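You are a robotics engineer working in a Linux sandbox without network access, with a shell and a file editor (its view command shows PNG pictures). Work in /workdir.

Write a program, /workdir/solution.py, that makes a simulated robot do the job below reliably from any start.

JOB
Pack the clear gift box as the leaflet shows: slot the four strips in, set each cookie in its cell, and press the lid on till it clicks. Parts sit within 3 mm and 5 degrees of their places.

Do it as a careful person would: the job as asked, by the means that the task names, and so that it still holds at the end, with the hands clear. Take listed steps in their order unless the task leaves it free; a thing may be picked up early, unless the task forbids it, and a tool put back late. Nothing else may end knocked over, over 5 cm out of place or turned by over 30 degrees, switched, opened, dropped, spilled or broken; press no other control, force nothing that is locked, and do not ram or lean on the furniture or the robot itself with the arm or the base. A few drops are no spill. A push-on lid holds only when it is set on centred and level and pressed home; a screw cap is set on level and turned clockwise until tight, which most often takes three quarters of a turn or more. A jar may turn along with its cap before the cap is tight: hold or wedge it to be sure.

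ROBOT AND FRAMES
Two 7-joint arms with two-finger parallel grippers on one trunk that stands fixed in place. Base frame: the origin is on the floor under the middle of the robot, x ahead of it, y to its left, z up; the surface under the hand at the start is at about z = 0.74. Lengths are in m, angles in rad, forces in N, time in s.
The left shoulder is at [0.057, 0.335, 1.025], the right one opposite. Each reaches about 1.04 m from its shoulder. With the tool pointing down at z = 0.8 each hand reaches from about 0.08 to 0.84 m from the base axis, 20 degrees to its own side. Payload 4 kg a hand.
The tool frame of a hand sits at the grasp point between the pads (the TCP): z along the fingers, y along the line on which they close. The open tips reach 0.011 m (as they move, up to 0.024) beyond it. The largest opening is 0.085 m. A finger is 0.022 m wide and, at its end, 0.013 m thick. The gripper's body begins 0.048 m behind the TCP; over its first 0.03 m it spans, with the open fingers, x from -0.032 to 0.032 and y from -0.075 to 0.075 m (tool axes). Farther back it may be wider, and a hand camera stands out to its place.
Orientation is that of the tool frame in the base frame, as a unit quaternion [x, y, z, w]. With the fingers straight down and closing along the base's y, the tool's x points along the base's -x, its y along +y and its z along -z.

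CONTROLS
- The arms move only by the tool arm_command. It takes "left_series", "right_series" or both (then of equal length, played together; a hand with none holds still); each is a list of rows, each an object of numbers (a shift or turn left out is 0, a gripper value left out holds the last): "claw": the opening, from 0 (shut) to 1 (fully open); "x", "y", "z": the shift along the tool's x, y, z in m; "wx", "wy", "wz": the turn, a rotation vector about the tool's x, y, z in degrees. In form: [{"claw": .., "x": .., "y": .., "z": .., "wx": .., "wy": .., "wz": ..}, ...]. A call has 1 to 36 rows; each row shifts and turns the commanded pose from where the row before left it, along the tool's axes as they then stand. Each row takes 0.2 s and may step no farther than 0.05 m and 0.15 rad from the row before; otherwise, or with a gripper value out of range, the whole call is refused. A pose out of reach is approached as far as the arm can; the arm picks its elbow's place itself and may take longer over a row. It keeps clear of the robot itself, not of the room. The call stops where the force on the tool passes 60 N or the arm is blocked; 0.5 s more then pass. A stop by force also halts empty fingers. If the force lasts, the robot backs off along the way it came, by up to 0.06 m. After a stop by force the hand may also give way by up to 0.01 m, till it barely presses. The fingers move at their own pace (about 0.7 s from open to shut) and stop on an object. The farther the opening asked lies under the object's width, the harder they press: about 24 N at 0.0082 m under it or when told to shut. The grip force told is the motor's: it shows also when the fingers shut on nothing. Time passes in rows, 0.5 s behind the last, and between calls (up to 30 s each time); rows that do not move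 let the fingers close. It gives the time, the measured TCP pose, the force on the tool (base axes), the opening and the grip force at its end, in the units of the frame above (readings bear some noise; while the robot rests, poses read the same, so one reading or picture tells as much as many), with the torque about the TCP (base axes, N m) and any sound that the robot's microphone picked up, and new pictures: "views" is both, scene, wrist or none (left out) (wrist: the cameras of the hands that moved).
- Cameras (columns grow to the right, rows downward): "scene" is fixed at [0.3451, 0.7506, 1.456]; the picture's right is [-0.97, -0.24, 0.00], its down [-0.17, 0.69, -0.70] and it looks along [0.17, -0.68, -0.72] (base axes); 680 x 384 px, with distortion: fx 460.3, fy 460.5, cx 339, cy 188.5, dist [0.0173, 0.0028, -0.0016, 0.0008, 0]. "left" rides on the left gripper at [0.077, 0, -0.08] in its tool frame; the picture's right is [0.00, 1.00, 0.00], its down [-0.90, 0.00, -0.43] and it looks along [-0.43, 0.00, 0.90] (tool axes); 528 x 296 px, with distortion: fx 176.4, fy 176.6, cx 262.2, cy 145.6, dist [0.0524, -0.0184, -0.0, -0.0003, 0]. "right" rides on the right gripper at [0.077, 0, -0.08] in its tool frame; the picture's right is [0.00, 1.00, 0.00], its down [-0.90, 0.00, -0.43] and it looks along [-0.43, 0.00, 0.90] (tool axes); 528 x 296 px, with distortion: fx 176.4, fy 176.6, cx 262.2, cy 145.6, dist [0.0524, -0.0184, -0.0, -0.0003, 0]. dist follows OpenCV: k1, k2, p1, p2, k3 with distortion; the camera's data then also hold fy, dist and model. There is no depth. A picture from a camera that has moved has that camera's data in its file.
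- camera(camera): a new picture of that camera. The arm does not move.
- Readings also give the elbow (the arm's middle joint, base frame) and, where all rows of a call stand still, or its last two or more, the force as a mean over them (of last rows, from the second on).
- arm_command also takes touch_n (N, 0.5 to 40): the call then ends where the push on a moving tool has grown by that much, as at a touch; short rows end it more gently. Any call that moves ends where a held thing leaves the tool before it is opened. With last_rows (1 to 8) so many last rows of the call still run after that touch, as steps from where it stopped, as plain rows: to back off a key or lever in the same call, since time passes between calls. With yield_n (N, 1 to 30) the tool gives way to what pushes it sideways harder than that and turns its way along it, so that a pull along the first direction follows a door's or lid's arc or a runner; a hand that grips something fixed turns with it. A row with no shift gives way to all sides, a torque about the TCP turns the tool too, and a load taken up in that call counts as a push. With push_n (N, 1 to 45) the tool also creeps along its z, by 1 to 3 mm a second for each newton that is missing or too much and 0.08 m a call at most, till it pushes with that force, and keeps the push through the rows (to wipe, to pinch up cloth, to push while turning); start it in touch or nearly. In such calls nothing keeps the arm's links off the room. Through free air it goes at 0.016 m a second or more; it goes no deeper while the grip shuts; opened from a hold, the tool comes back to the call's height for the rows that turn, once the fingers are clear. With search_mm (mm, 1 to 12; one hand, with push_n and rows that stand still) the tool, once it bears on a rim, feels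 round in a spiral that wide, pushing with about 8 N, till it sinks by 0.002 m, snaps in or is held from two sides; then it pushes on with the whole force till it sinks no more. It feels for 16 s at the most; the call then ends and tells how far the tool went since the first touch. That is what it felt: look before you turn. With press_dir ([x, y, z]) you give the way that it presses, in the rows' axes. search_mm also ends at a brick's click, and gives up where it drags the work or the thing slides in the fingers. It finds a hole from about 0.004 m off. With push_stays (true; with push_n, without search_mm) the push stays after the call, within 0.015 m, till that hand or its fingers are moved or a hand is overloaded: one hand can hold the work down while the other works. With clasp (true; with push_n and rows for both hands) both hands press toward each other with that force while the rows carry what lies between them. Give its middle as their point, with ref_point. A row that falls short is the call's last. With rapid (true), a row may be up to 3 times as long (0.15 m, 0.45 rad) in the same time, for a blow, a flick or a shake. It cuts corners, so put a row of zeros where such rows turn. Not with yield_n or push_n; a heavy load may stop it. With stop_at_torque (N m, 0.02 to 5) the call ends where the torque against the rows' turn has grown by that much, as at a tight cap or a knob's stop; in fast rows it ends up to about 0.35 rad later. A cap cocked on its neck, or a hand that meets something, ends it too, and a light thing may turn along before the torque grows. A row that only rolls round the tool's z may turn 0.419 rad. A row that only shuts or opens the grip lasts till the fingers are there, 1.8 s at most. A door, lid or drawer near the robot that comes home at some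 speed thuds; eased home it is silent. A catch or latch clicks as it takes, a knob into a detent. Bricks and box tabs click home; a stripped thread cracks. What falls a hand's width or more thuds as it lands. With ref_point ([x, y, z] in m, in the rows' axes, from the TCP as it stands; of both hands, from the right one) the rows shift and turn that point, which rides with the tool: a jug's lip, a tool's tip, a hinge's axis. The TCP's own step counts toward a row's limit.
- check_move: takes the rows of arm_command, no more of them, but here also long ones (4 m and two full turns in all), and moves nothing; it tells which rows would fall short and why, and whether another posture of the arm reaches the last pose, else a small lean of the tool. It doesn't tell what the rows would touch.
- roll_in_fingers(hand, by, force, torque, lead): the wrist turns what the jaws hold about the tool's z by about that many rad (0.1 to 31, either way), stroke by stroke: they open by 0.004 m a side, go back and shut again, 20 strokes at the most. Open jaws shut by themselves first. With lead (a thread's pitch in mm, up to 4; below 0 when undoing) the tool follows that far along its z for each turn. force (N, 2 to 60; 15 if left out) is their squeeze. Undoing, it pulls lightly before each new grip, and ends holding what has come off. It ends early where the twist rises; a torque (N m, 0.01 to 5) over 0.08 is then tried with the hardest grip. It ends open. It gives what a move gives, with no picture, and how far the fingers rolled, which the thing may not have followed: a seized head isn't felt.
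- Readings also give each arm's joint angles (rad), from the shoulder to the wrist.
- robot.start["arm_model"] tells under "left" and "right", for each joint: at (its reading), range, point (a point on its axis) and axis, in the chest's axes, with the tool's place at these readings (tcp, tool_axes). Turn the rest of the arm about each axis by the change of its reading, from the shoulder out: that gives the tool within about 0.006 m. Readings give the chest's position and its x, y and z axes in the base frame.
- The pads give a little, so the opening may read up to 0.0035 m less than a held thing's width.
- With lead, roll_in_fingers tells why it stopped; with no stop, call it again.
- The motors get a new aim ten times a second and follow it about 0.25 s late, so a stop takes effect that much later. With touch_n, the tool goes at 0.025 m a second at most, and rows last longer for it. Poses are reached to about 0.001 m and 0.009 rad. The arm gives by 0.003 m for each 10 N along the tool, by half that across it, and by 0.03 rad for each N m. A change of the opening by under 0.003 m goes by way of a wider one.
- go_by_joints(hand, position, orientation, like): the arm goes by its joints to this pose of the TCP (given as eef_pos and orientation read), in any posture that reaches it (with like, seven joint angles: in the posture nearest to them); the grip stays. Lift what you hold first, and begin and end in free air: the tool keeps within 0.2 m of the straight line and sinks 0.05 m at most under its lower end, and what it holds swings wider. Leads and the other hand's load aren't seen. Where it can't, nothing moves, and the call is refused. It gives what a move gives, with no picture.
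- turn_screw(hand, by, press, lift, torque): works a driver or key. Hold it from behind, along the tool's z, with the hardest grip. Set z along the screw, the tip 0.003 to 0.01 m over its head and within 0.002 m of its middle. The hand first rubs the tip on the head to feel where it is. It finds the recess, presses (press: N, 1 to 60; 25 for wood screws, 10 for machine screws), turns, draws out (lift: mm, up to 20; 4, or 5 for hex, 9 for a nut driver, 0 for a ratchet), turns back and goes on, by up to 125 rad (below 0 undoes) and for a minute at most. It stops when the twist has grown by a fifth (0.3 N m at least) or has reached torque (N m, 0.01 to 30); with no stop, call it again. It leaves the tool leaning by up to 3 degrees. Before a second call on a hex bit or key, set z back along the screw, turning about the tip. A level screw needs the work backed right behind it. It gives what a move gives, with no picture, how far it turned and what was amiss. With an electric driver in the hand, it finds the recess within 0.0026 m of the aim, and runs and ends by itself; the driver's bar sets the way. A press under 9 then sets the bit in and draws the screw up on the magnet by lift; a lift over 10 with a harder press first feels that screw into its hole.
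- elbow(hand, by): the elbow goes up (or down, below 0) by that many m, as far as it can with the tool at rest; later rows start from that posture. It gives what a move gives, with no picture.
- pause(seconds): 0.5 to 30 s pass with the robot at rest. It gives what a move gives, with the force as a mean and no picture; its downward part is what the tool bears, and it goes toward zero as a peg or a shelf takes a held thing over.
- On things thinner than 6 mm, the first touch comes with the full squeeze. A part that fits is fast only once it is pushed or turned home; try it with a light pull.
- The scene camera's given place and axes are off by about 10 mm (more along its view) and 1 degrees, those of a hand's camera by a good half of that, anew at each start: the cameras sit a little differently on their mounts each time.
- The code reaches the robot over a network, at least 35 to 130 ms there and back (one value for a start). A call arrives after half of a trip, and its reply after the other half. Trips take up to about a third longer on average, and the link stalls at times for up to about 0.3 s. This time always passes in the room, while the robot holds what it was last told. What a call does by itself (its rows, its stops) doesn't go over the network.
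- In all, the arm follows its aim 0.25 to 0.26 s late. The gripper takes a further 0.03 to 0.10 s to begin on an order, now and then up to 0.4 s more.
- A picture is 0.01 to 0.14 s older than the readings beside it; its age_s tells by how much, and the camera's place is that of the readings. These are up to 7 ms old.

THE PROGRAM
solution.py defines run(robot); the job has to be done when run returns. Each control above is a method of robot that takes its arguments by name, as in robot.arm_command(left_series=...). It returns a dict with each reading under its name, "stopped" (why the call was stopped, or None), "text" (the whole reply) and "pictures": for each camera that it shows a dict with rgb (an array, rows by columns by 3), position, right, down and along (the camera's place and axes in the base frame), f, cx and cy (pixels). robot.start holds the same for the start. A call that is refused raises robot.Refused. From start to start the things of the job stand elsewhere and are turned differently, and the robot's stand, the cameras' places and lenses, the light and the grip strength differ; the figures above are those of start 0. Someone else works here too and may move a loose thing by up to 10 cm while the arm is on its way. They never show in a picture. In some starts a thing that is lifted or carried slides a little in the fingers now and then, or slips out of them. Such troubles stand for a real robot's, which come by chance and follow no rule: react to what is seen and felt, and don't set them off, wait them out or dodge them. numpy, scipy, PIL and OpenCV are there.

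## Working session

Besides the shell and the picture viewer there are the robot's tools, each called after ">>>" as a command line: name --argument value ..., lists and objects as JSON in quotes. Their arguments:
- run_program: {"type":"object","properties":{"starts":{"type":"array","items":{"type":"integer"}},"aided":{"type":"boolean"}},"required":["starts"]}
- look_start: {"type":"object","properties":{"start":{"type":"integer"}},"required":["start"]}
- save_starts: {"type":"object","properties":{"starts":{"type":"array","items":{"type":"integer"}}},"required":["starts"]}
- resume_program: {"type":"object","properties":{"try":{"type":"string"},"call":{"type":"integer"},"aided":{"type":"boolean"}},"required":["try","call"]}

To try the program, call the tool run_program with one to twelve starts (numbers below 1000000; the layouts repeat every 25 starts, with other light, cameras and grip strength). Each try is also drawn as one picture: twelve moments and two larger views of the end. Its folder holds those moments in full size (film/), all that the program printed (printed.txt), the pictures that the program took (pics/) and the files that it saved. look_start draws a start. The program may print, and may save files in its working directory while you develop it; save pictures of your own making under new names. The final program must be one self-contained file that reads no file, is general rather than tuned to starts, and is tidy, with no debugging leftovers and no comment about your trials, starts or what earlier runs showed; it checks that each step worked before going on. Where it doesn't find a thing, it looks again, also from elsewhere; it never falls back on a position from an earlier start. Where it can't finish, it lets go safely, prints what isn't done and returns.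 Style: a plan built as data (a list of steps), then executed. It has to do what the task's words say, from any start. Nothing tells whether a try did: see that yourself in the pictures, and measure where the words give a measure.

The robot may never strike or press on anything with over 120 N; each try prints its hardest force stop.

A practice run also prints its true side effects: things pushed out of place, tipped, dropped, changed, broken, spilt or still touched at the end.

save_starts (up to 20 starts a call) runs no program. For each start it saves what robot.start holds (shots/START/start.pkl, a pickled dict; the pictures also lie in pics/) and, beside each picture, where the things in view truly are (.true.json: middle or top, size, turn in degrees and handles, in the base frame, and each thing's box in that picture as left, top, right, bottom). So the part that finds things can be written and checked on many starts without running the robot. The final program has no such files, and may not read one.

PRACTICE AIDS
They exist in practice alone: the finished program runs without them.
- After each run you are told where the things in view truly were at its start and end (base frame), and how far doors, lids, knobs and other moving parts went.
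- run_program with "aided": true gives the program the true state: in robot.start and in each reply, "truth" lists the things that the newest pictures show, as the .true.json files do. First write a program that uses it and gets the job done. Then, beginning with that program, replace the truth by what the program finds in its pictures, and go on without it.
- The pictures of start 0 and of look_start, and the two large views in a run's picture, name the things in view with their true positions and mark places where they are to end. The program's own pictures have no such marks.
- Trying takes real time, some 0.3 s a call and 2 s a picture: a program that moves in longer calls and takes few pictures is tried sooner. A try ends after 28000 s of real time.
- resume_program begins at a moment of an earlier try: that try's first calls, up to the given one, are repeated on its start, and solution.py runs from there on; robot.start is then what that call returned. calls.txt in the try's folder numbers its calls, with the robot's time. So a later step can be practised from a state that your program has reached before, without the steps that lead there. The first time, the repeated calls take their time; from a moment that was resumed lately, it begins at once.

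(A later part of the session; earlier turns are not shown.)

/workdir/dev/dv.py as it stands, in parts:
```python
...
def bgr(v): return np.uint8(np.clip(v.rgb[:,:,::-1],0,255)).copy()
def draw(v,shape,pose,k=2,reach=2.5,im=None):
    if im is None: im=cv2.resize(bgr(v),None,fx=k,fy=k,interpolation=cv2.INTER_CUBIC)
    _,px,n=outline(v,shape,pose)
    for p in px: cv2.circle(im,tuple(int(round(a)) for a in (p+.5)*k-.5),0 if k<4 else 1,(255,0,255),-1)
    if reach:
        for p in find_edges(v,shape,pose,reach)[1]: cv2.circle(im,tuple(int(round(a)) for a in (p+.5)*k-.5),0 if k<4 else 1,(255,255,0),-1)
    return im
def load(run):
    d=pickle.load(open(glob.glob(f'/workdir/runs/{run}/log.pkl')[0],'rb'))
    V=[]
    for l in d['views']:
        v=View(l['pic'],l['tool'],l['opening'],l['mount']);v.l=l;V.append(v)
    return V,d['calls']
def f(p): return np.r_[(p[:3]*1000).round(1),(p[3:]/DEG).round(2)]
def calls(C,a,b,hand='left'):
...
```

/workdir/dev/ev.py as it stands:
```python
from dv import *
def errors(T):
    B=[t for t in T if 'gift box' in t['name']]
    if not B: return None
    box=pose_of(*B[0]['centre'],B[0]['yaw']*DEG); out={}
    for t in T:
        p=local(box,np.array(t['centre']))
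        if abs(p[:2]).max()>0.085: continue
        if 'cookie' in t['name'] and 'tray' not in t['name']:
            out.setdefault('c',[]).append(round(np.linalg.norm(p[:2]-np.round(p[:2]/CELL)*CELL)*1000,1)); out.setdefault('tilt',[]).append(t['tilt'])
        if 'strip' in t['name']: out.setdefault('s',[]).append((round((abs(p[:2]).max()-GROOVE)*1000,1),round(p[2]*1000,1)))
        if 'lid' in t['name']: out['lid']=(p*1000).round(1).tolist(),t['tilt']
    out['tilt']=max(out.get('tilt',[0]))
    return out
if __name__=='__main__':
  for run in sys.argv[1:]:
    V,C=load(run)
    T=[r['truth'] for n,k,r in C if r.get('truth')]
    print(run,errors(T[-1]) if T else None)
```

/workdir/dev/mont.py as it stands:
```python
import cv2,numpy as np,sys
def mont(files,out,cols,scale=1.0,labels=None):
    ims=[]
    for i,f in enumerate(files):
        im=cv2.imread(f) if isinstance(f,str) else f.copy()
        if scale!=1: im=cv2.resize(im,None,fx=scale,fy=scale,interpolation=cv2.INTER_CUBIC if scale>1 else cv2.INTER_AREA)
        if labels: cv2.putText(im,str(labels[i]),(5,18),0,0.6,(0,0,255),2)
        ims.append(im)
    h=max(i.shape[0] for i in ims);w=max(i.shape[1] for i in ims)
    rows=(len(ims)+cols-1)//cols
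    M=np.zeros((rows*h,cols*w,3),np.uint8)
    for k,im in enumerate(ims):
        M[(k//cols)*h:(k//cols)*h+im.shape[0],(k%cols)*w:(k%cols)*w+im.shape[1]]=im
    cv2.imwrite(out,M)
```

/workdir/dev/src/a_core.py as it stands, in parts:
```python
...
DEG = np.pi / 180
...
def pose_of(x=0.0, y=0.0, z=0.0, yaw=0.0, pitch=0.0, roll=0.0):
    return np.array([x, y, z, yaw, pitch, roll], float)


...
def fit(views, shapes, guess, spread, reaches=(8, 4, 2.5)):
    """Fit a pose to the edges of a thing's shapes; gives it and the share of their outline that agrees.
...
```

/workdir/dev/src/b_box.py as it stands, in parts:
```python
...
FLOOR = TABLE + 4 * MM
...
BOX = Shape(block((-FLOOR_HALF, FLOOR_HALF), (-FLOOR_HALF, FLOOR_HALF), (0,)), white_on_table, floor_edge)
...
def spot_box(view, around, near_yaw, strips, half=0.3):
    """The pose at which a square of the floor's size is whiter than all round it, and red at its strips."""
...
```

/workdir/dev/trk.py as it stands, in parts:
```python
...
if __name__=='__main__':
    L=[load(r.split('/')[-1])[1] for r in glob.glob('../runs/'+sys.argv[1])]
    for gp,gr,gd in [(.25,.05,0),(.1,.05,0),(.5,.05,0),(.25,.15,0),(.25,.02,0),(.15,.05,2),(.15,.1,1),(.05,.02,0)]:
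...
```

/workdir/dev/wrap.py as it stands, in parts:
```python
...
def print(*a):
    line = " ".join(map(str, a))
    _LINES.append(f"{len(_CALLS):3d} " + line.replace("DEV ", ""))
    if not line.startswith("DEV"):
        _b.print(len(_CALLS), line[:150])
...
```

>>> run_program --starts '[40,41,42,43,44,45,46,47,48,49]' --aided true

```text
start 40: the program ran to its end; ended at 729 s after 324 calls; force stops 0; side effects: none; picture: runs/024_start40/film.png
truly, at the start (base frame, m): clear gift box middle [0.466, 0.102, 0.758], turned -102.0 degrees; red divider strip middle [0.627, 0.154, 0.76], turned -96.0 degrees; red divider strip middle [0.66, 0.15, 0.76], turned -96.0 degrees; red divider strip middle [0.692, 0.147, 0.76], turned -96.0 degrees; red divider strip middle [0.725, 0.144, 0.76], turned -96.0 degrees; white sugar cookie middle [0.542, -0.24, 0.753], turned 144.0 degrees; yellow pineapple cookie middle [0.377, -0.109, 0.753], turned 114.0 degrees; yellow pineapple cookie middle [0.534, -0.132, 0.757], turned -76.0 degrees; yellow pineapple cookie middle [0.471, -0.106, 0.757], turned 40.0 degrees; yellow pineapple cookie middle [0.787, -0.221, 0.753], turned 96.0 degrees; brown cocoa cookie middle [0.44, -0.232, 0.753], turned -53.0 degrees; brown cocoa cookie middle [0.79, -0.087, 0.753], turned 113.0 degrees; brown cocoa cookie middle [0.605, -0.25, 0.753], turned 94.0 degrees; brown cocoa cookie middle [0.664, 0.025, 0.753], turned 145.0 degrees; clear square lid middle [0.5, 0.369, 0.76], turned 145.0 degrees; blue grooved ring middle [0.533, -0.331, 0.765], turned -90.0 degrees
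truly, at the end (base frame, m): clear gift box middle [0.479, 0.171, 0.758], turned -102.0 degrees; red divider strip middle [0.505, 0.166, 0.756], turned -102.0 degrees; red divider strip middle [0.453, 0.177, 0.756], turned -102.0 degrees; red divider strip middle [0.484, 0.197, 0.756], turned -12.0 degrees; red divider strip middle [0.473, 0.145, 0.756], turned -12.0 degrees; white sugar cookie middle [0.478, 0.171, 0.757], turned 145.0 degrees; yellow pineapple cookie middle [0.489, 0.222, 0.757], turned 30.0 degrees; yellow pineapple cookie middle [0.427, 0.183, 0.757], turned -47.0 degrees; yellow pineapple cookie middle [0.531, 0.16, 0.757], turned 44.0 degrees; yellow pineapple cookie middle [0.466, 0.119, 0.757], turned 95.0 degrees; brown cocoa cookie middle [0.44, 0.234, 0.757], turned -57.0 degrees; brown cocoa cookie middle [0.519, 0.108, 0.757], turned 117.0 degrees; brown cocoa cookie middle [0.542, 0.211, 0.757], turned 91.0 degrees; brown cocoa cookie middle [0.414, 0.13, 0.757], turned 148.0 degrees; clear square lid middle [0.479, 0.171, 0.787], turned 168.0 degrees; green dotted ring middle [0.447, -0.503, 0.765], turned -90.0 degrees
22 measure the right camera on the box: the views of the box disagree
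141 set a white cookie in cell (0, 0): the white cookie is no longer where it was seen
324 The box is packed and shut.

start 41: the program ran to its end; ended at 185 s after 91 calls; force stops 0; side effects: none; picture: runs/024_start41/film.png
truly, at the start (base frame, m): clear gift box middle [0.503, 0.126, 0.758], turned 175.0 degrees; red divider strip middle [0.663, 0.232, 0.76], turned -101.0 degrees; red divider strip middle [0.696, 0.226, 0.76], turned -101.0 degrees; red divider strip middle [0.728, 0.22, 0.76], turned -101.0 degrees; red divider strip middle [0.76, 0.213, 0.76], turned -101.0 degrees; white sugar cookie middle [0.413, -0.107, 0.753], turned 69.0 degrees; yellow pineapple cookie middle [0.681, -0.028, 0.757], turned -2.0 degrees; yellow pineapple cookie middle [0.654, -0.179, 0.753], turned -180.0 degrees; yellow pineapple cookie middle [0.765, 0.07, 0.753], turned -58.0 degrees; yellow pineapple cookie middle [0.755, -0.198, 0.753], turned -134.0 degrees; brown cocoa cookie middle [0.577, -0.174, 0.753], turned 66.0 degrees; brown cocoa cookie middle [0.738, -0.066, 0.757], turned -50.0 degrees; brown cocoa cookie middle [0.601, -0.023, 0.757], turned -17.0 degrees; brown cocoa cookie middle [0.659, 0.057, 0.753], turned 46.0 degrees; clear square lid middle [0.516, 0.337, 0.76], turned 171.0 degrees; yellow fluted disc middle [0.497, -0.281, 0.761], turned -90.0 degrees
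truly, at the end (base frame, m): clear gift box middle [0.503, 0.126, 0.758], turned 175.0 degrees; red divider strip middle [0.663, 0.232, 0.76], turned -101.0 degrees; red divider strip middle [0.696, 0.226, 0.76], turned -101.0 degrees; red divider strip middle [0.728, 0.22, 0.76], turned -101.0 degrees; red divider strip middle [0.76, 0.213, 0.76], turned -101.0 degrees; white sugar cookie middle [0.413, -0.107, 0.753], turned 69.0 degrees; yellow pineapple cookie middle [0.681, -0.028, 0.757], turned -2.0 degrees; yellow pineapple cookie middle [0.654, -0.179, 0.753], turned -180.0 degrees; yellow pineapple cookie middle [0.765, 0.07, 0.753], turned -58.0 degrees; yellow pineapple cookie middle [0.755, -0.198, 0.753], turned -134.0 degrees; brown cocoa cookie middle [0.577, -0.174, 0.753], turned 66.0 degrees; brown cocoa cookie middle [0.738, -0.066, 0.757], turned -50.0 degrees; brown cocoa cookie middle [0.601, -0.023, 0.757], turned -17.0 degrees; brown cocoa cookie middle [0.659, 0.057, 0.753], turned 46.0 degrees; clear square lid middle [0.516, 0.337, 0.76], turned 171.0 degrees; green dotted ring middle [0.497, -0.453, 0.765], turned -90.0 degrees
22 measure the right camera on the box: the views of the box disagree
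39 measure the right camera on the box: the views of the box disagree
56 measure the right camera on the box: the views of the box disagree
73 measure the right camera on the box: the views of the box disagree
90 measure the right camera on the box: the views of the box disagree
91 Not done: measure the right camera on the box; measure the left camera on the box; slot in the near strip, notches up; press down the near strip, notc

start 42: the program ran to its end; ended at 692 s after 313 calls; force stops 0; side effects: none; picture: runs/024_start42/film.png
truly, at the start (base frame, m): clear gift box middle [0.548, 0.077, 0.758], turned 177.0 degrees; red divider strip middle [0.675, 0.171, 0.76], turned -86.0 degrees; red divider strip middle [0.708, 0.173, 0.76], turned -86.0 degrees; red divider strip middle [0.741, 0.176, 0.76], turned -86.0 degrees; red divider strip middle [0.774, 0.178, 0.76], turned -86.0 degrees; white sugar cookie middle [0.495, -0.192, 0.757], turned -77.0 degrees; yellow pineapple cookie middle [0.611, -0.119, 0.757], turned 19.0 degrees; yellow pineapple cookie middle [0.417, -0.198, 0.753], turned 86.0 degrees; yellow pineapple cookie middle [0.666, -0.289, 0.753], turned 88.0 degrees; yellow pineapple cookie middle [0.509, -0.295, 0.753], turned 90.0 degrees; brown cocoa cookie middle [0.607, -0.193, 0.757], turned -32.0 degrees; brown cocoa cookie middle [0.829, -0.21, 0.753], turned 157.0 degrees; brown cocoa cookie middle [0.774, 0.015, 0.753], turned -33.0 degrees; brown cocoa cookie middle [0.675, -0.035, 0.753], turned -21.0 degrees; clear square lid middle [0.526, 0.294, 0.76], turned -120.0 degrees; yellow fluted disc middle [0.497, -0.381, 0.761], turned -90.0 degrees
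truly, at the end (base frame, m): clear gift box middle [0.552, 0.076, 0.758], turned 177.0 degrees; red divider strip middle [0.526, 0.077, 0.756], turned -93.0 degrees; red divider strip middle [0.579, 0.075, 0.756], turned -93.0 degrees; red divider strip middle [0.554, 0.102, 0.756], turned -3.0 degrees; red divider strip middle [0.552, 0.05, 0.756], turned -3.0 degrees; white sugar cookie middle [0.553, 0.075, 0.757], turned -74.0 degrees; yellow pineapple cookie middle [0.549, 0.022, 0.757], turned 23.0 degrees; yellow pineapple cookie middle [0.554, 0.13, 0.757], turned 9.0 degrees; yellow pineapple cookie middle [0.499, 0.078, 0.757], turned 97.0 degrees; yellow pineapple cookie middle [0.605, 0.073, 0.757], turned 109.0 degrees; brown cocoa cookie middle [0.502, 0.131, 0.757], turned 159.0 degrees; brown cocoa cookie middle [0.498, 0.025, 0.757], turned -30.0 degrees; brown cocoa cookie middle [0.603, 0.02, 0.757], turned -23.0 degrees; clear square lid middle [0.552, 0.076, 0.787], turned -93.0 degrees; cocoa dough round middle [0.488, 0.514, 0.758], turned -90.0 degrees; yellow fluted disc middle [0.497, -0.467, 0.761], turned -90.0 degrees
150 centre the cookie in cell (0, 0): a cookie does not stay in the middle of its cell
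313 The box is packed and shut.

start 43: the program ran to its end; ended at 744 s after 398 calls; force stops 0; side effects: none; picture: runs/024_start43/film.png
truly, at the start (base frame, m): clear gift box middle [0.375, 0.081, 0.758], turned -94.0 degrees; red divider strip middle [0.522, 0.186, 0.76], turned -66.0 degrees; red divider strip middle [0.552, 0.2, 0.76], turned -66.0 degrees; red divider strip middle [0.583, 0.213, 0.76], turned -66.0 degrees; red divider strip middle [0.613, 0.227, 0.76], turned -66.0 degrees; white sugar cookie middle [0.525, -0.229, 0.753], turned 33.0 degrees; yellow pineapple cookie middle [0.352, -0.217, 0.753], turned 161.0 degrees; yellow pineapple cookie middle [0.416, -0.055, 0.757], turned -57.0 degrees; yellow pineapple cookie middle [0.329, -0.136, 0.757], turned 45.0 degrees; yellow pineapple cookie middle [0.535, 0.026, 0.753], turned 70.0 degrees; brown cocoa cookie middle [0.403, -0.142, 0.757], turned -54.0 degrees; brown cocoa cookie middle [0.343, -0.064, 0.757], turned -62.0 degrees; brown cocoa cookie middle [0.613, -0.257, 0.753], turned -106.0 degrees; brown cocoa cookie middle [0.521, -0.131, 0.757], turned 61.0 degrees; clear square lid middle [0.353, 0.31, 0.76], turned -169.0 degrees; white guide ring middle [0.519, -0.331, 0.761], turned -90.0 degrees
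truly, at the end (base frame, m): clear gift box middle [0.378, 0.081, 0.758], turned -94.0 degrees; red divider strip middle [0.352, 0.083, 0.756], turned -94.0 degrees; red divider strip middle [0.405, 0.079, 0.756], turned -94.0 degrees; red divider strip middle [0.572, 0.209, 0.759], turned -66.0 degrees; red divider strip middle [0.38, 0.107, 0.756], turned -4.0 degrees; white sugar cookie middle [0.525, -0.229, 0.753], turned 33.0 degrees; yellow pineapple cookie middle [0.352, -0.217, 0.753], turned 161.0 degrees; yellow pineapple cookie middle [0.416, -0.055, 0.757], turned -57.0 degrees; yellow pineapple cookie middle [0.329, -0.136, 0.757], turned 45.0 degrees; yellow pineapple cookie middle [0.535, 0.026, 0.753], turned 70.0 degrees; brown cocoa cookie middle [0.403, -0.142, 0.757], turned -54.0 degrees; brown cocoa cookie middle [0.343, -0.064, 0.757], turned -62.0 degrees; brown cocoa cookie middle [0.613, -0.257, 0.753], turned -106.0 degrees; brown cocoa cookie middle [0.521, -0.131, 0.757], turned 61.0 degrees; clear square lid middle [0.353, 0.31, 0.76], turned -169.0 degrees; green dotted ring middle [0.347, -0.503, 0.765], turned -90.0 degrees
84 slot in the left strip, notches down: the left arm was stopped: stopped in row 8 (left hand): the held thing left the tool; the commanded pose is now 
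161 slot in the right strip, notches down: no strip was found
220 slot in the right strip, notches down: no strip was found
279 slot in the right strip, notches down: no strip was found
338 slot in the right strip, notches down: no strip was found
397 slot in the right strip, notches down: no strip was found
398 Not done: slot in the right strip, notches down; press down the right strip, notches down; set a white cookie in cell (0, 0); centre the cookie in cel

start 44: the program ran to its end; ended at 655 s after 295 calls; force stops 0; side effects: none; picture: runs/024_start44/film.png
truly, at the start (base frame, m): clear gift box middle [0.512, 0.197, 0.758], turned -85.0 degrees; red divider strip middle [0.663, 0.301, 0.76], turned -87.0 degrees; red divider strip middle [0.696, 0.303, 0.76], turned -87.0 degrees; red divider strip middle [0.729, 0.304, 0.76], turned -87.0 degrees; red divider strip middle [0.762, 0.306, 0.76], turned -87.0 degrees; white sugar cookie middle [0.582, -0.144, 0.753], turned -47.0 degrees; yellow pineapple cookie middle [0.653, -0.13, 0.753], turned -94.0 degrees; yellow pineapple cookie middle [0.409, -0.061, 0.753], turned 154.0 degrees; yellow pineapple cookie middle [0.681, 0.128, 0.753], turned -131.0 degrees; yellow pineapple cookie middle [0.796, 0.157, 0.753], turned -168.0 degrees; brown cocoa cookie middle [0.5, -0.119, 0.753], turned -31.0 degrees; brown cocoa cookie middle [0.636, 0.024, 0.757], turned -123.0 degrees; brown cocoa cookie middle [0.716, -0.126, 0.753], turned 17.0 degrees; brown cocoa cookie middle [0.811, 0.048, 0.753], turned -29.0 degrees; clear square lid middle [0.517, 0.471, 0.76], turned -2.0 degrees; yellow fluted disc middle [0.497, -0.231, 0.761], turned -90.0 degrees
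truly, at the end (base frame, m): clear gift box middle [0.511, 0.195, 0.758], turned -85.0 degrees; red divider strip middle [0.484, 0.192, 0.756], turned -85.0 degrees; red divider strip middle [0.537, 0.197, 0.756], turned -85.0 degrees; red divider strip middle [0.508, 0.221, 0.756], turned -175.0 degrees; red divider strip middle [0.513, 0.168, 0.756], turned -175.0 degrees; white sugar cookie middle [0.511, 0.195, 0.757], turned -51.0 degrees; yellow pineapple cookie middle [0.507, 0.248, 0.757], turned -34.0 degrees; yellow pineapple cookie middle [0.564, 0.199, 0.757], turned 153.0 degrees; yellow pineapple cookie middle [0.516, 0.142, 0.757], turned 165.0 degrees; yellow pineapple cookie middle [0.457, 0.19, 0.757], turned -171.0 degrees; brown cocoa cookie middle [0.462, 0.137, 0.757], turned -36.0 degrees; brown cocoa cookie middle [0.454, 0.244, 0.757], turned -121.0 degrees; brown cocoa cookie middle [0.558, 0.253, 0.757], turned -33.0 degrees; brown cocoa cookie middle [0.569, 0.146, 0.757], turned -27.0 degrees; clear square lid middle [0.511, 0.195, 0.787], turned 5.0 degrees; green dotted ring middle [0.497, -0.403, 0.765], turned -90.0 degrees
295 The box is packed and shut.

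start 45: the program ran to its end; ended at 699 s after 311 calls; force stops 0; side effects: none; picture: runs/024_start45/film.png
truly, at the start (base frame, m): clear gift box middle [0.426, 0.084, 0.758], turned -112.0 degrees; red divider strip middle [0.588, 0.156, 0.76], turned -83.0 degrees; red divider strip middle [0.621, 0.16, 0.76], turned -83.0 degrees; red divider strip middle [0.654, 0.164, 0.76], turned -83.0 degrees; red divider strip middle [0.687, 0.168, 0.76], turned -83.0 degrees; white sugar cookie middle [0.708, -0.037, 0.753], turned 21.0 degrees; yellow pineapple cookie middle [0.644, 0.035, 0.753], turned 84.0 degrees; yellow pineapple cookie middle [0.586, -0.19, 0.757], turned 76.0 degrees; yellow pineapple cookie middle [0.601, -0.038, 0.753], turned -149.0 degrees; yellow pineapple cookie middle [0.494, -0.282, 0.753], turned 61.0 degrees; brown cocoa cookie middle [0.62, -0.116, 0.757], turned -93.0 degrees; brown cocoa cookie middle [0.386, -0.111, 0.757], turned 47.0 degrees; brown cocoa cookie middle [0.628, -0.256, 0.753], turned -161.0 degrees; brown cocoa cookie middle [0.398, -0.288, 0.753], turned -4.0 degrees; clear square lid middle [0.524, 0.356, 0.76], turned -87.0 degrees; long cookie tray middle [0.508, -0.157, 0.744], turned -90.0 degrees
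truly, at the end (base frame, m): clear gift box middle [0.428, 0.084, 0.758], turned -112.0 degrees; red divider strip middle [0.403, 0.094, 0.756], turned -112.0 degrees; red divider strip middle [0.452, 0.074, 0.756], turned -112.0 degrees; red divider strip middle [0.438, 0.108, 0.756], turned -22.0 degrees; red divider strip middle [0.418, 0.059, 0.756], turned -22.0 degrees; white sugar cookie middle [0.428, 0.084, 0.757], turned 14.0 degrees; yellow pineapple cookie middle [0.478, 0.064, 0.757], turned 53.0 degrees; yellow pineapple cookie middle [0.379, 0.104, 0.757], turned 116.0 degrees; yellow pineapple cookie middle [0.448, 0.133, 0.757], turned -101.0 degrees; yellow pineapple cookie middle [0.408, 0.034, 0.757], turned -7.0 degrees; brown cocoa cookie middle [0.497, 0.112, 0.757], turned -94.0 degrees; brown cocoa cookie middle [0.359, 0.055, 0.757], turned 53.0 degrees; brown cocoa cookie middle [0.398, 0.153, 0.757], turned -159.0 degrees; brown cocoa cookie middle [0.457, 0.015, 0.757], turned -9.0 degrees; clear square lid middle [0.428, 0.084, 0.787], turned -112.0 degrees; yellow fluted disc middle [0.397, -0.467, 0.761], turned -90.0 degrees
146 set a yellow cookie in cell (1, 0): the yellow cookie is no longer where it was seen
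311 The box is packed and shut.

start 46: the program ran to its end; ended at 695 s after 315 calls; force stops 0; side effects: none; picture: runs/024_start46/film.png
truly, at the start (base frame, m): clear gift box middle [0.528, 0.027, 0.758], turned -86.0 degrees; red divider strip middle [0.659, 0.177, 0.76], turned -88.0 degrees; red divider strip middle [0.692, 0.178, 0.76], turned -88.0 degrees; red divider strip middle [0.725, 0.18, 0.76], turned -88.0 degrees; red divider strip middle [0.758, 0.181, 0.76], turned -88.0 degrees; white sugar cookie middle [0.725, -0.295, 0.753], turned -119.0 degrees; yellow pineapple cookie middle [0.678, -0.114, 0.757], turned -113.0 degrees; yellow pineapple cookie middle [0.403, -0.103, 0.753], turned 26.0 degrees; yellow pineapple cookie middle [0.674, 0.021, 0.753], turned 138.0 degrees; yellow pineapple cookie middle [0.534, -0.185, 0.757], turned -96.0 degrees; brown cocoa cookie middle [0.558, -0.273, 0.753], turned -65.0 degrees; brown cocoa cookie middle [0.727, -0.195, 0.757], turned 105.0 degrees; brown cocoa cookie middle [0.79, 0.004, 0.753], turned 109.0 degrees; brown cocoa cookie middle [0.812, -0.217, 0.753], turned -93.0 degrees; clear square lid middle [0.522, 0.239, 0.76], turned 73.0 degrees; yellow fluted disc middle [0.497, -0.381, 0.761], turned -90.0 degrees
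truly, at the end (base frame, m): clear gift box middle [0.53, 0.025, 0.758], turned -86.0 degrees; red divider strip middle [0.504, 0.023, 0.756], turned -86.0 degrees; red divider strip middle [0.557, 0.027, 0.756], turned -86.0 degrees; red divider strip middle [0.528, 0.051, 0.756], turned -176.0 degrees; red divider strip middle [0.533, -0.002, 0.756], turned -176.0 degrees; white sugar cookie middle [0.53, 0.025, 0.757], turned -121.0 degrees; yellow pineapple cookie middle [0.476, 0.022, 0.757], turned 175.0 degrees; yellow pineapple cookie middle [0.526, 0.077, 0.757], turned 149.0 degrees; yellow pineapple cookie middle [0.533, -0.029, 0.757], turned 169.0 degrees; yellow pineapple cookie middle [0.584, 0.029, 0.757], turned -159.0 degrees; brown cocoa cookie middle [0.578, 0.081, 0.757], turned -64.0 degrees; brown cocoa cookie middle [0.586, -0.024, 0.757], turned 130.0 degrees; brown cocoa cookie middle [0.481, -0.032, 0.757], turned 115.0 degrees; brown cocoa cookie middle [0.473, 0.074, 0.757], turned -95.0 degrees; clear square lid middle [0.53, 0.025, 0.787], turned 94.0 degrees; cocoa dough round middle [0.488, 0.514, 0.758], turned -90.0 degrees
315 The box is packed and shut.

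start 47: the program ran to its end; ended at 712 s after 315 calls; force stops 0; side effects: none; picture: runs/024_start47/film.png
truly, at the start (base frame, m): clear gift box middle [0.44, -0.021, 0.758], turned -165.0 degrees; red divider strip middle [0.567, 0.073, 0.76], turned -90.0 degrees; red divider strip middle [0.6, 0.073, 0.76], turned -90.0 degrees; red divider strip middle [0.633, 0.073, 0.76], turned -90.0 degrees; red divider strip middle [0.666, 0.073, 0.76], turned -90.0 degrees; white sugar cookie middle [0.636, -0.216, 0.757], turned 135.0 degrees; yellow pineapple cookie middle [0.401, -0.318, 0.753], turned 129.0 degrees; yellow pineapple cookie middle [0.382, -0.232, 0.757], turned 106.0 degrees; yellow pineapple cookie middle [0.558, -0.245, 0.757], turned -55.0 degrees; yellow pineapple cookie middle [0.735, -0.327, 0.753], turned 23.0 degrees; brown cocoa cookie middle [0.32, -0.292, 0.753], turned -167.0 degrees; brown cocoa cookie middle [0.654, -0.332, 0.753], turned -43.0 degrees; brown cocoa cookie middle [0.497, -0.213, 0.757], turned -79.0 degrees; brown cocoa cookie middle [0.521, -0.339, 0.753], turned 99.0 degrees; clear square lid middle [0.41, 0.194, 0.76], turned -96.0 degrees; blue grooved ring middle [0.483, -0.431, 0.765], turned -90.0 degrees
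truly, at the end (base frame, m): clear gift box middle [0.438, -0.022, 0.758], turned -161.0 degrees; red divider strip middle [0.464, -0.013, 0.756], turned -72.0 degrees; red divider strip middle [0.414, -0.03, 0.756], turned -72.0 degrees; red divider strip middle [0.431, 0.003, 0.756], turned -161.0 degrees; red divider strip middle [0.447, -0.047, 0.756], turned -161.0 degrees; white sugar cookie middle [0.437, -0.022, 0.757], turned 130.0 degrees; yellow pineapple cookie middle [0.421, 0.027, 0.757], turned 129.0 degrees; yellow pineapple cookie middle [0.388, -0.039, 0.757], turned 156.0 degrees; yellow pineapple cookie middle [0.455, -0.072, 0.757], turned -59.0 degrees; yellow pineapple cookie middle [0.489, -0.005, 0.757], turned 37.0 degrees; brown cocoa cookie middle [0.405, -0.09, 0.757], turned -167.0 degrees; brown cocoa cookie middle [0.37, 0.013, 0.757], turned -47.0 degrees; brown cocoa cookie middle [0.472, 0.047, 0.757], turned -84.0 degrees; brown cocoa cookie middle [0.505, -0.057, 0.757], turned 102.0 degrees; clear square lid middle [0.438, -0.022, 0.787], turned -72.0 degrees; yellow fluted disc middle [0.397, -0.431, 0.761], turned -90.0 degrees
66 slot in the far strip, notches up: the left arm was stopped: stopped in row 7 (left hand): the held thing left the tool; the commanded pose is now the
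315 The box is packed and shut.

start 48: the program ran to its end; ended at 641 s after 293 calls; force stops 0; side effects: none; picture: runs/024_start48/film.png
truly, at the start (base frame, m): 
truly, at the end (base frame, m): 
178 set a yellow cookie in cell (-1, 0): the yellow cookie is no longer where it was seen
293 The box is packed and shut.

start 49: the program ran to its end; ended at 712 s after 317 calls; force stops 0; side effects: none; picture: runs/024_start49/film.png
truly, at the start (base frame, m): 
truly, at the end (base frame, m): clear gift box middle [0.469, 0.069, 0.758], turned -97.0 degrees; red divider strip middle [0.442, 0.072, 0.756], turned -97.0 degrees; red divider strip middle [0.495, 0.066, 0.756], turned -97.0 degrees; red divider strip middle [0.471, 0.095, 0.756], turned 173.0 degrees; red divider strip middle [0.466, 0.043, 0.756], turned 174.0 degrees; white sugar cookie middle [0.47, 0.07, 0.757], turned 135.0 degrees; yellow pineapple cookie middle [0.462, 0.016, 0.757], turned -79.0 degrees; yellow pineapple cookie middle [0.474, 0.122, 0.757], turned -80.0 degrees; yellow pineapple cookie middle [0.522, 0.063, 0.757], turned 120.0 degrees; yellow pineapple cookie middle [0.415, 0.077, 0.757], turned 103.0 degrees; brown cocoa cookie middle [0.409, 0.023, 0.757], turned 78.0 degrees; brown cocoa cookie middle [0.516, 0.01, 0.757], turned -94.0 degrees; brown cocoa cookie middle [0.422, 0.129, 0.757], turned 88.0 degrees; brown cocoa cookie middle [0.527, 0.116, 0.757], turned -25.0 degrees; clear square lid middle [0.469, 0.069, 0.787], turned -97.0 degrees; yellow fluted disc middle [0.447, -0.467, 0.761], turned -90.0 degrees
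317 The box is packed and shut.
```

```bash
cd /workdir/dev; sed -i 's/round(np.linalg.norm(p\[:2\]-np.round(p\[:2\]\/CELL)\*CELL)\*1000,1)/float(round(np.linalg.norm(p[:2]-np.round(p[:2]\/CELL)*CELL)*1000,1))/; s/(round((abs(p\[:2\]).max()-GROOVE)\*1000,1),round(p\[2\]\*1000,1))/float(round((abs(p[:2]).max()-GROOVE)*1000,1))/' ev.py; python3 ev.py 024_start4{0,2,4,5,6,7,8,9}; cat ../runs/024_start41/dev.txt | cut -c1-150 | head -20; grep calib ../runs/02[234]*/dev.txt | awk '{print $1,$NF}' | sed 's/..\/runs\///; s/\/dev.txt://' | paste - - - -; cat dv.py
```

```text
024_start40 {'s': [-0.1, 0.1, -0.1, 0.1], 'c': [1.0, 1.6, 0.9, 0.2, 1.9, 2.1, 1.1, 1.1, 1.8], 'tilt': 0, 'lid': ([0.0, 0.0, 29.0], 0)}
024_start42 {'s': [-0.6, 0.4, -0.5, -0.6], 'c': [1.4, 0.8, 1.1, 0.8, 0.3, 1.6, 1.1, 2.1, 0.6], 'tilt': 0, 'lid': ([0.0, 0.0, 29.0], 0)}
024_start44 {'s': [0.6, -0.5, -0.4, 0.5], 'c': [0.0, 0.7, 0.7, 0.4, 1.0, 0.6, 0.9, 1.5, 0.6], 'tilt': 0, 'lid': ([0.0, 0.0, 29.0], 0)}
024_start45 {'s': [0.3, -0.6, -0.6, 0.3], 'c': [0.0, 0.6, 0.4, 0.4, 0.6, 1.5, 0.6, 0.7, 0.6], 'tilt': 0, 'lid': ([0.0, 0.0, 29.0], 0)}
024_start46 {'s': [-0.5, 0.5, -0.5, 0.5], 'c': [0.0, 1.1, 1.2, 1.1, 0.9, 1.7, 1.0, 0.5, 0.5], 'tilt': 0, 'lid': ([0.0, 0.0, 29.0], 0)}
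024_start47 {'s': [0.9, -1.3, -0.7, -0.0], 'c': [1.0, 1.4, 0.5, 0.5, 0.7, 0.3, 2.0, 1.6, 2.1], 'tilt': 0, 'lid': ([0.0, 0.0, 29.0], 0)}
024_start48 {'s': [-0.6, 0.4, -0.5, 0.4], 'c': [2.0, 0.3, 0.3, 0.8, 1.4, 1.9, 0.4, 0.6, 0.6], 'tilt': 0, 'lid': ([0.0, 0.0, 29.0], 0)}
024_start49 {'s': [0.6, -0.4, -0.6, -0.4], 'c': [1.4, 0.5, 1.5, 0.5, 1.9, 0.7, 0.7, 0.8, 1.5], 'tilt': 0, 'lid': ([0.0, 0.0, 29.0], 0)}
  6 done bring the arms into posture
  8 spot 0.57 1.0
 22 calib right [ 503.2  122.4  734.6 -106.2   -0.     0. ] [ -8.4  -1.4 -13.6  11.6   8.  -13. ] 0.5
 22 measure the right camera on the box: the views of the box disagree
 25 spot 0.55 1.0
 39 calib right [497.9 131.9 756.9 -91.1  -0.    0. ] [-9.5 -0.3 11.4 10.2 20.1  9.3] 0.48
 39 measure the right camera on the box: the views of the box disagree
 42 spot 0.58 1.0
 56 calib right [497.4 132.5 757.3 -88.5  -0.    0. ] [-10.2   0.1  10.3   9.3  16.7  10.5] 0.41
 56 measure the right camera on the box: the views of the box disagree
 59 spot 0.58 1.0
 73 calib right [497.6 132.4 757.3 -86.6  -0.    0. ] [-10.1  -0.7  10.2  13.2  16.1  13.4] 0.45
 73 measure the right camera on the box: the views of the box disagree
 76 spot 0.58 1.0
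 90 calib right [497.6 132.1 757.1 -93.   -0.    0. ] [-9.1 -0.4 11.1 11.7 21.4  8.8] 0.45
 90 measure the right camera on the box: the views of the box disagree
 91 Not done: measure the right camera on the box; measure the left camera on the box; slot in the near strip, notches up; press down the near strip, 
022_start25 0.99	022_start25 0.99	022_start26 0.99	022_start26 0.98
022_start27 0.98	022_start27 0.99	022_start29 0.99	022_start29 0.99
022_start32 0.97	022_start32 0.98	022_start33 0.99	022_start33 1.0
022_start34 0.99	022_start34 0.99	022_start35 0.55	022_start35 0.97
022_start35 0.98	022_start36 0.99	022_start36 1.0	022_start37 0.34
022_start37 0.96	022_start37 0.99	023_start38 0.96	023_start38 0.99
023_start39 0.98	023_start39 0.99	024_start40 0.32	024_start40 0.98
024_start40 0.98	024_start41 0.5	024_start41 0.48	024_start41 0.41
024_start41 0.45	024_start41 0.45	024_start42 0.99	024_start42 0.98
024_start43 0.97	024_start43 0.99	024_start44 0.99	024_start44 1.0
024_start45 0.99	024_start45 0.99	024_start46 0.99	024_start46 0.99
024_start47 0.99	024_start47 0.98	024_start48 0.98	024_start48 0.99
024_start49 0.98	024_start49 0.99		
import sys,glob,pickle,time
src=''.join(open(f).read() for f in sorted(glob.glob('/workdir/dev/src/*.py')))
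exec(compile(src,'src','exec'))
from mont import mont
np.set_printoptions(precision=4,suppress=True,linewidth=200)
def oldview(l,mount=np.zeros(6)):
    pic=l['pic'];given=np.array([pic['right'],pic['down'],pic['along']]).T
    tool=pose_from(l['p'],given@CAMERA_AXES.T)
    tool[:3]=pic['position']-axes_of(tool)@CAMERA_PLACE
    return View(pic,tool,l['w'],mount)
def oldmount(y):
    return np.r_[CAMERA_AXES@y[:3],CAMERA_AXES@y[3:6]]
def bgr(v): return np.uint8(np.clip(v.rgb[:,:,::-1],0,255)).copy()
def draw(v,shape,pose,k=2,reach=2.5,im=None):
    if im is None: im=cv2.resize(bgr(v),None,fx=k,fy=k,interpolation=cv2.INTER_CUBIC)
    _,px,n=outline(v,shape,pose)
    for p in px: cv2.circle(im,tuple(int(round(a)) for a in (p+.5)*k-.5),0 if k<4 else 1,(255,0,255),-1)
    if reach:
        for p in find_edges(v,shape,pose,reach)[1]: cv2.circle(im,tuple(int(round(a)) for a in (p+.5)*k-.5),0 if k<4 else 1,(255,255,0),-1)
    return im
def load(run):
    d=pickle.load(open(glob.glob(f'/workdir/runs/{run}/log.pkl')[0],'rb'))
    V=[]
    for l in d['views']:
        v=View(l['pic'],l['tool'],l['opening'],l['mount']);v.l=l;V.append(v)
    return V,d['calls']
def f(p): return np.r_[(p[:3]*1000).round(1),(p[3:]/DEG).round(2)]
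def calls(C,a,b,hand='left'):
    prev=None
    for i,(n,k,r) in enumerate(C):
        if hand+'_eef_pos' not in r: 
            if a<=i+1<=b: print(i+1,n)
            continue
        R=Rotation.from_quat(r[hand+'_orientation']).as_matrix();p=np.array(r[hand+'_eef_pos'])
        if a<=i+1<=b and prev is not None:
            q,Q=prev[0].copy(),prev[1].copy()
            for row in k.get(hand+'_series',[]):
                q=q+Q@[row.get(c,0) for c in 'xyz'];Q=Q@Rotation.from_rotvec(np.radians([row.get(c,0) for c in('wx','wy','wz')])).as_matrix()
            print(i+1,n,len(k.get(hand+'_series',[])),'t',r['time'],'p',(p*1000).round(1),'asked',((q-prev[0])*1000).round(1),'err',((p-q)*1000).round(1),np.degrees(Rotation.from_matrix(R@Q.T).as_rotvec()).round(2),'F',r[hand+'_wrist_force'],r[hand+'_wrist_torque'],r[hand+'_grip_width'],(r['stopped'] or '')[:40])
        prev=p,R
def moves(C,skip=0.0015):
    """print whenever a truth entry appears at a place not seen before"""
    seen={}
    for i,(n,k,r) in enumerate(C):
        for t in r.get('truth') or []:
            c=np.array(t['centre']);L=seen.setdefault(t['name'],[])
            if not any(np.linalg.norm(c-o)<skip for o in L):
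                if i>8 and any(w in t['name'] for w in('cookie','strip','box','lid')): print(i+1,t['name'][:12],t['centre'],t['yaw'],t['tilt'],end=' | ')
                L.append(c)
    print()
```

```bash
cd /workdir/dev; sed -n '/^ 7[0-9] /,/^17[0-9] /p' ../runs/024_start43/dev.txt | cut -c1-190 | head -40; echo; sed -n '/^12[0-9] /,/^16[0-9] /p' ../runs/024_start42/dev.txt | cut -c1-150 | head -60
```

```text
 70 held [-0.2  0.2 -9.  -0.3 -0.   0. ] 0.96
 70 stands [-0.3  1.3 -0. ] 1.0
 72 entry [-0.4  0.9 26.4 -0.1  0.1  0.1] False
 73 home [ 0.7  0.9  0.6 -0.1  0.1  0.1] [-0.6  0.5  1.3]
 75 done slot in the far strip, notches up
 77 pressed 0.3 [-0.3  1.1  1.4]
 77 done press down the far strip, notches up
 81 strip [581.9 212.7 772.  113.8  -0.    0. ] 0.99
 83 take strip [ 0.9  0.3  0.2  0.   0.2 -0.1] 0.0029 [0.  0.  0.5]
 84 slot in the left strip, notches down: the left arm was stopped: stopped in row 8 (left hand): the held thing left the tool; the commanded pose is now the measured one
 89 strip [612.2 226.1 772.  113.9  -0.    0. ] 0.98
 91 take strip [ 0.5  1.  -0.8  0.1  0.1 -0.1] 0.0029 [ 0.4 -0.1 -0.6]
 94 box [ 1.3 -0.   0.   0.5] 0.95 0.98
 94 held [-0.3  0.5 -9.  -0.1  0.   0. ] 0.89
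 96 held [-0.3  0.5 -9.  -0.1 -0.  -0. ] 0.96
 96 stands [-0.3 -0.4  0. ] 0.91
 98 entry [-0.2 -0.1 25.4  0.1 -0.1  0.2] False
 99 home [-0.1 -0.4 -1.   0.  -0.   0.2] [ 0.5 -0.2  0.8]
101 done slot in the left strip, notches down
103 pressed 0.1 [-0.6 -0.1  2.2]
103 done press down the left strip, notches down
161 slot in the right strip, notches down: no strip was found
220 slot in the right strip, notches down: no strip was found
279 slot in the right strip, notches down: no strip was found
338 slot in the right strip, notches down: no strip was found
397 slot in the right strip, notches down: no strip was found
398 Not done: slot in the right strip, notches down; press down the right strip, notches down; set a white cookie in cell (0, 0); centre the cookie in cell (0, 0); set a yellow cookie in cel

120 sightings [ 0.38 -0.22] {'w': [[496, -190]], 'y': [[417, -197], [507, -293]], 'b': []}
122 cookie white right [ 494.8 -191.4] 1.0
124 hover 0 0.036 [-1.7 -2. ] 0.6
126 take white cookie [-0.1 -0.1  0.4  0.1 -0.1  0.1] 0.0341 [0.2 0.4 0. ]
129 stands [ 0.8 -0.4  0.1] 0.82
130 drop (0, 0) 49 [ 0.1  0.2  1.1  0.1 -0.1 -0.1] False
132 done set a white cookie in cell (0, 0)
134 box [ 0.6 -0.1  0.   3.2] 1.0 1.0
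134 landed (0, 0) [-2.2 -0.2] 0.76
136 slide [2.2 0.2] -0.7 True
140 box [-0.2  0.3  0.  -0.2] 1.0 1.0
140 landed (0, 0) [-1.9  0.3] 0.76
142 slide [ 1.9 -0.3] -0.4 True
146 box [ 0.3 -0.1  0.   0.8] 1.0 1.0
146 landed (0, 0) [-1.7  0.7] 0.86
148 slide [ 1.7 -0.7] -0.6 True
150 centre the cookie in cell (0, 0): a cookie does not stay in the middle of its cell
154 box [-0.2 -0.1  0.  -0.4] 0.99 1.0
154 landed (0, 0) [-1.8  0.3] 0.68
156 slide [ 1.8 -0.3] -0.6 True
160 box [ 0.1  0.   0.  -0.3] 1.0 1.0
```

```bash
cd /workdir/dev; cat mont.py; cat > t1.py <<'E'
from dv import *
V,C=load('024_start43')
ims=[]
for v in V:
    n=v.l['n']
    if 78<=n<=112:
        print(n,v.l['where'][-3:],f(v.tool),[ (t['centre'],t['yaw'],t['tilt']) for t in v.l['truth'] if 'strip' in t['name'] and t['centre'][0]>0.5])
        ims.append(cv2.putText(bgr(v),str(n),(5,20),0,0.7,(0,0,255),2))
cv2.imwrite('/workdir/dev/o1.png',np.vstack([np.hstack(ims[i:i+3]) for i in range(0,len(ims)-2,3)]))
calls(C,82,86)
E
python3 t1.py
```

```text
import cv2,numpy as np,sys
def mont(files,out,cols,scale=1.0,labels=None):
    ims=[]
    for i,f in enumerate(files):
        im=cv2.imread(f) if isinstance(f,str) else f.copy()
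        if scale!=1: im=cv2.resize(im,None,fx=scale,fy=scale,interpolation=cv2.INTER_CUBIC if scale>1 else cv2.INTER_AREA)
        if labels: cv2.putText(im,str(labels[i]),(5,18),0,0.6,(0,0,255),2)
        ims.append(im)
    h=max(i.shape[0] for i in ims);w=max(i.shape[1] for i in ims)
    rows=(len(ims)+cols-1)//cols
    M=np.zeros((rows*h,cols*w,3),np.uint8)
    for k,im in enumerate(ims):
        M[(k//cols)*h:(k//cols)*h+im.shape[0],(k%cols)*w:(k%cols)*w+im.shape[1]]=im
    cv2.imwrite(out,M)
79 ['slot_strip', 'pick_strip', 'choose_strip'] [572.2  209.5  877.5   24.31  11.76  -0.02] [([0.582, 0.213, 0.76], -66.0, 180), ([0.612, 0.226, 0.76], -66.0, 180), ([0.567, 0.206, 0.749], -66.0, 0)]
81 ['carry_out', 'slot_strip', 'pick_strip'] [583.4  214.1  804.2  113.87   0.1   -0.11] [([0.582, 0.213, 0.76], -66.0, 180), ([0.612, 0.226, 0.76], -66.0, 180), ([0.567, 0.206, 0.749], -66.0, 0)]
87 ['slot_strip', 'pick_strip', 'choose_strip'] [603.   222.   877.2   23.81  12.01  -0.06] [([0.572, 0.209, 0.759], -66.0, 90), ([0.612, 0.226, 0.76], -66.0, 180), ([0.567, 0.206, 0.749], -66.0, 0)]
89 ['carry_out', 'slot_strip', 'pick_strip'] [611.5  226.5  803.7  113.97  -0.02  -0.14] [([0.572, 0.209, 0.759], -66.0, 90), ([0.612, 0.226, 0.76], -66.0, 180), ([0.567, 0.206, 0.749], -66.0, 0)]
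94 ['carry_out', 'slot_strip', 'see_box'] [345.3   82.8  869.8  175.71   0.22  -0.02] [([0.572, 0.209, 0.759], -66.0, 90)]
96 ['run', 'carry_out', 'slot_strip'] [380.   107.   817.8  176.11  -0.12   0.24] [([0.572, 0.209, 0.759], -66.0, 90), ([0.567, 0.206, 0.749], -66.0, 0)]
105 ['slot_strip', 'pick_strip', 'choose_strip'] [631.6  235.5  878.2   23.8   12.26  -0.05] [([0.572, 0.209, 0.759], -66.0, 90), ([0.567, 0.206, 0.749], -66.0, 0)]
107 ['slot_strip', 'pick_strip', 'choose_strip'] [577.2  211.1  878.    23.84  11.95  -0.2 ] [([0.572, 0.209, 0.759], -66.0, 90), ([0.567, 0.206, 0.749], -66.0, 0)]
109 ['slot_strip', 'pick_strip', 'choose_strip'] [523.   187.3  877.5   23.86  11.98  -0.22] [([0.572, 0.209, 0.759], -66.0, 90), ([0.567, 0.206, 0.749], -66.0, 0)]
111 ['slot_strip', 'pick_strip', 'choose_strip'] [677.9  255.6  877.6   23.85  11.96  -0.21] [([0.572, 0.209, 0.759], -66.0, 90), ([0.567, 0.206, 0.749], -66.0, 0)]
82 arm_command 12 t 190.2 p [582.9 213.1 780.7] asked [ -1.2  -0.8 -23.1] err [ 0.6 -0.1 -0.2] [ 0.03 -0.    0.04] F [-0.4, -0.2, -0.2] [-0.04, 0.04, 0.02] 0.0199 
83 arm_command 1 t 191.2 p [582.8 213.  780.9] asked [0. 0. 0.] err [-0.1 -0.1  0.2] [0. 0. 0.] F [0.0, 0.0, 0.5] [0.03, 0.04, 0.03] 0.0029 
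84 arm_command 9 t 193.2 p [582.7 213.3 833.3] asked [-0.  -0.2 54. ] err [-0.1  0.5 -1.6] [0. 0. 0.] F [-0.6, 0.0, 0.1] [-0.04, -0.02, -0.01] 0.0 stopped in row 8 (left hand): the held t
85 arm_command 1 t 194.3 p [582.6 213.4 833.1] asked [0. 0. 0.] err [-0.1  0.1 -0.2] [0. 0. 0.] F [-0.5, 0.1, -0.3] [0.01, 0.02, 0.02] 0.0098 
86 arm_command 19 t 198.7 p [602.7 222.1 876.9] asked [20.2  9.  44.1] err [-0.1 -0.3 -0.3] [-0.06  0.02 -0.19] F [-0.3, -0.2, 0.8] [-0.02, -0.01, -0.01] 0.0851 
```

View /workdir/dev/o1.png

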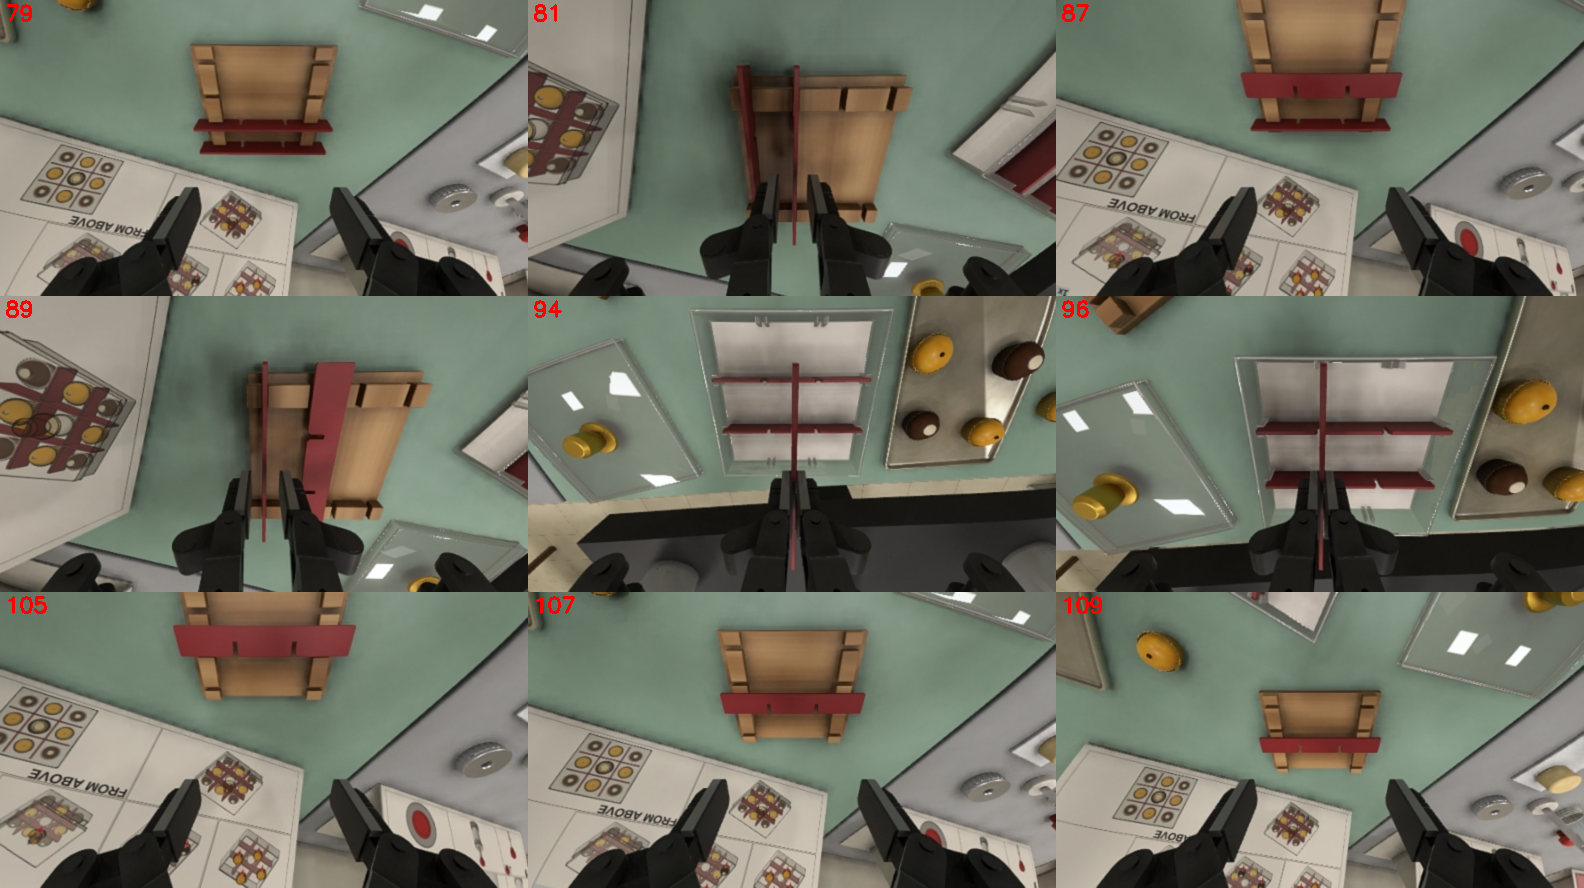

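```bash
cd /workdir/dev; cat > t2.py <<'E'
from dv import *
V,C=load('024_start41')
vs=[v for v in V if 'calibrate' in v.l['where'][-1]][:7]
v0=V[0]
b0=spot_box(v0,pose_of(0.51,0.08),0,[]);print(f(b0))
true=pose_of(0.503,0.126,FLOOR,-5*DEG)
ims=[draw(v,BOX,b0,k=1,reach=18) for v in [v0]+vs]
box, agreement = fit(vs, [BOX], true, [0.02, 0.02, 0.002, 0.1, 0, 0] + [0.01] * 3 + [0.015] * 3, reaches=(18, 9, 4, 2.5))
print(f(box),agreement,vs[0].mount*1000)
mont(ims,'o1.png',3)
E
python3 t2.py
```

```text
DEV spot 0.57 1.0
[500.2  111.5  744.    -5.38  -0.     0.  ]
[504.7  125.4  733.9   -8.27  -0.     0.  ] 0.39282153539381853 [ -0.7239   2.5094  -6.2502   2.0424  49.4846 -52.1679]
```

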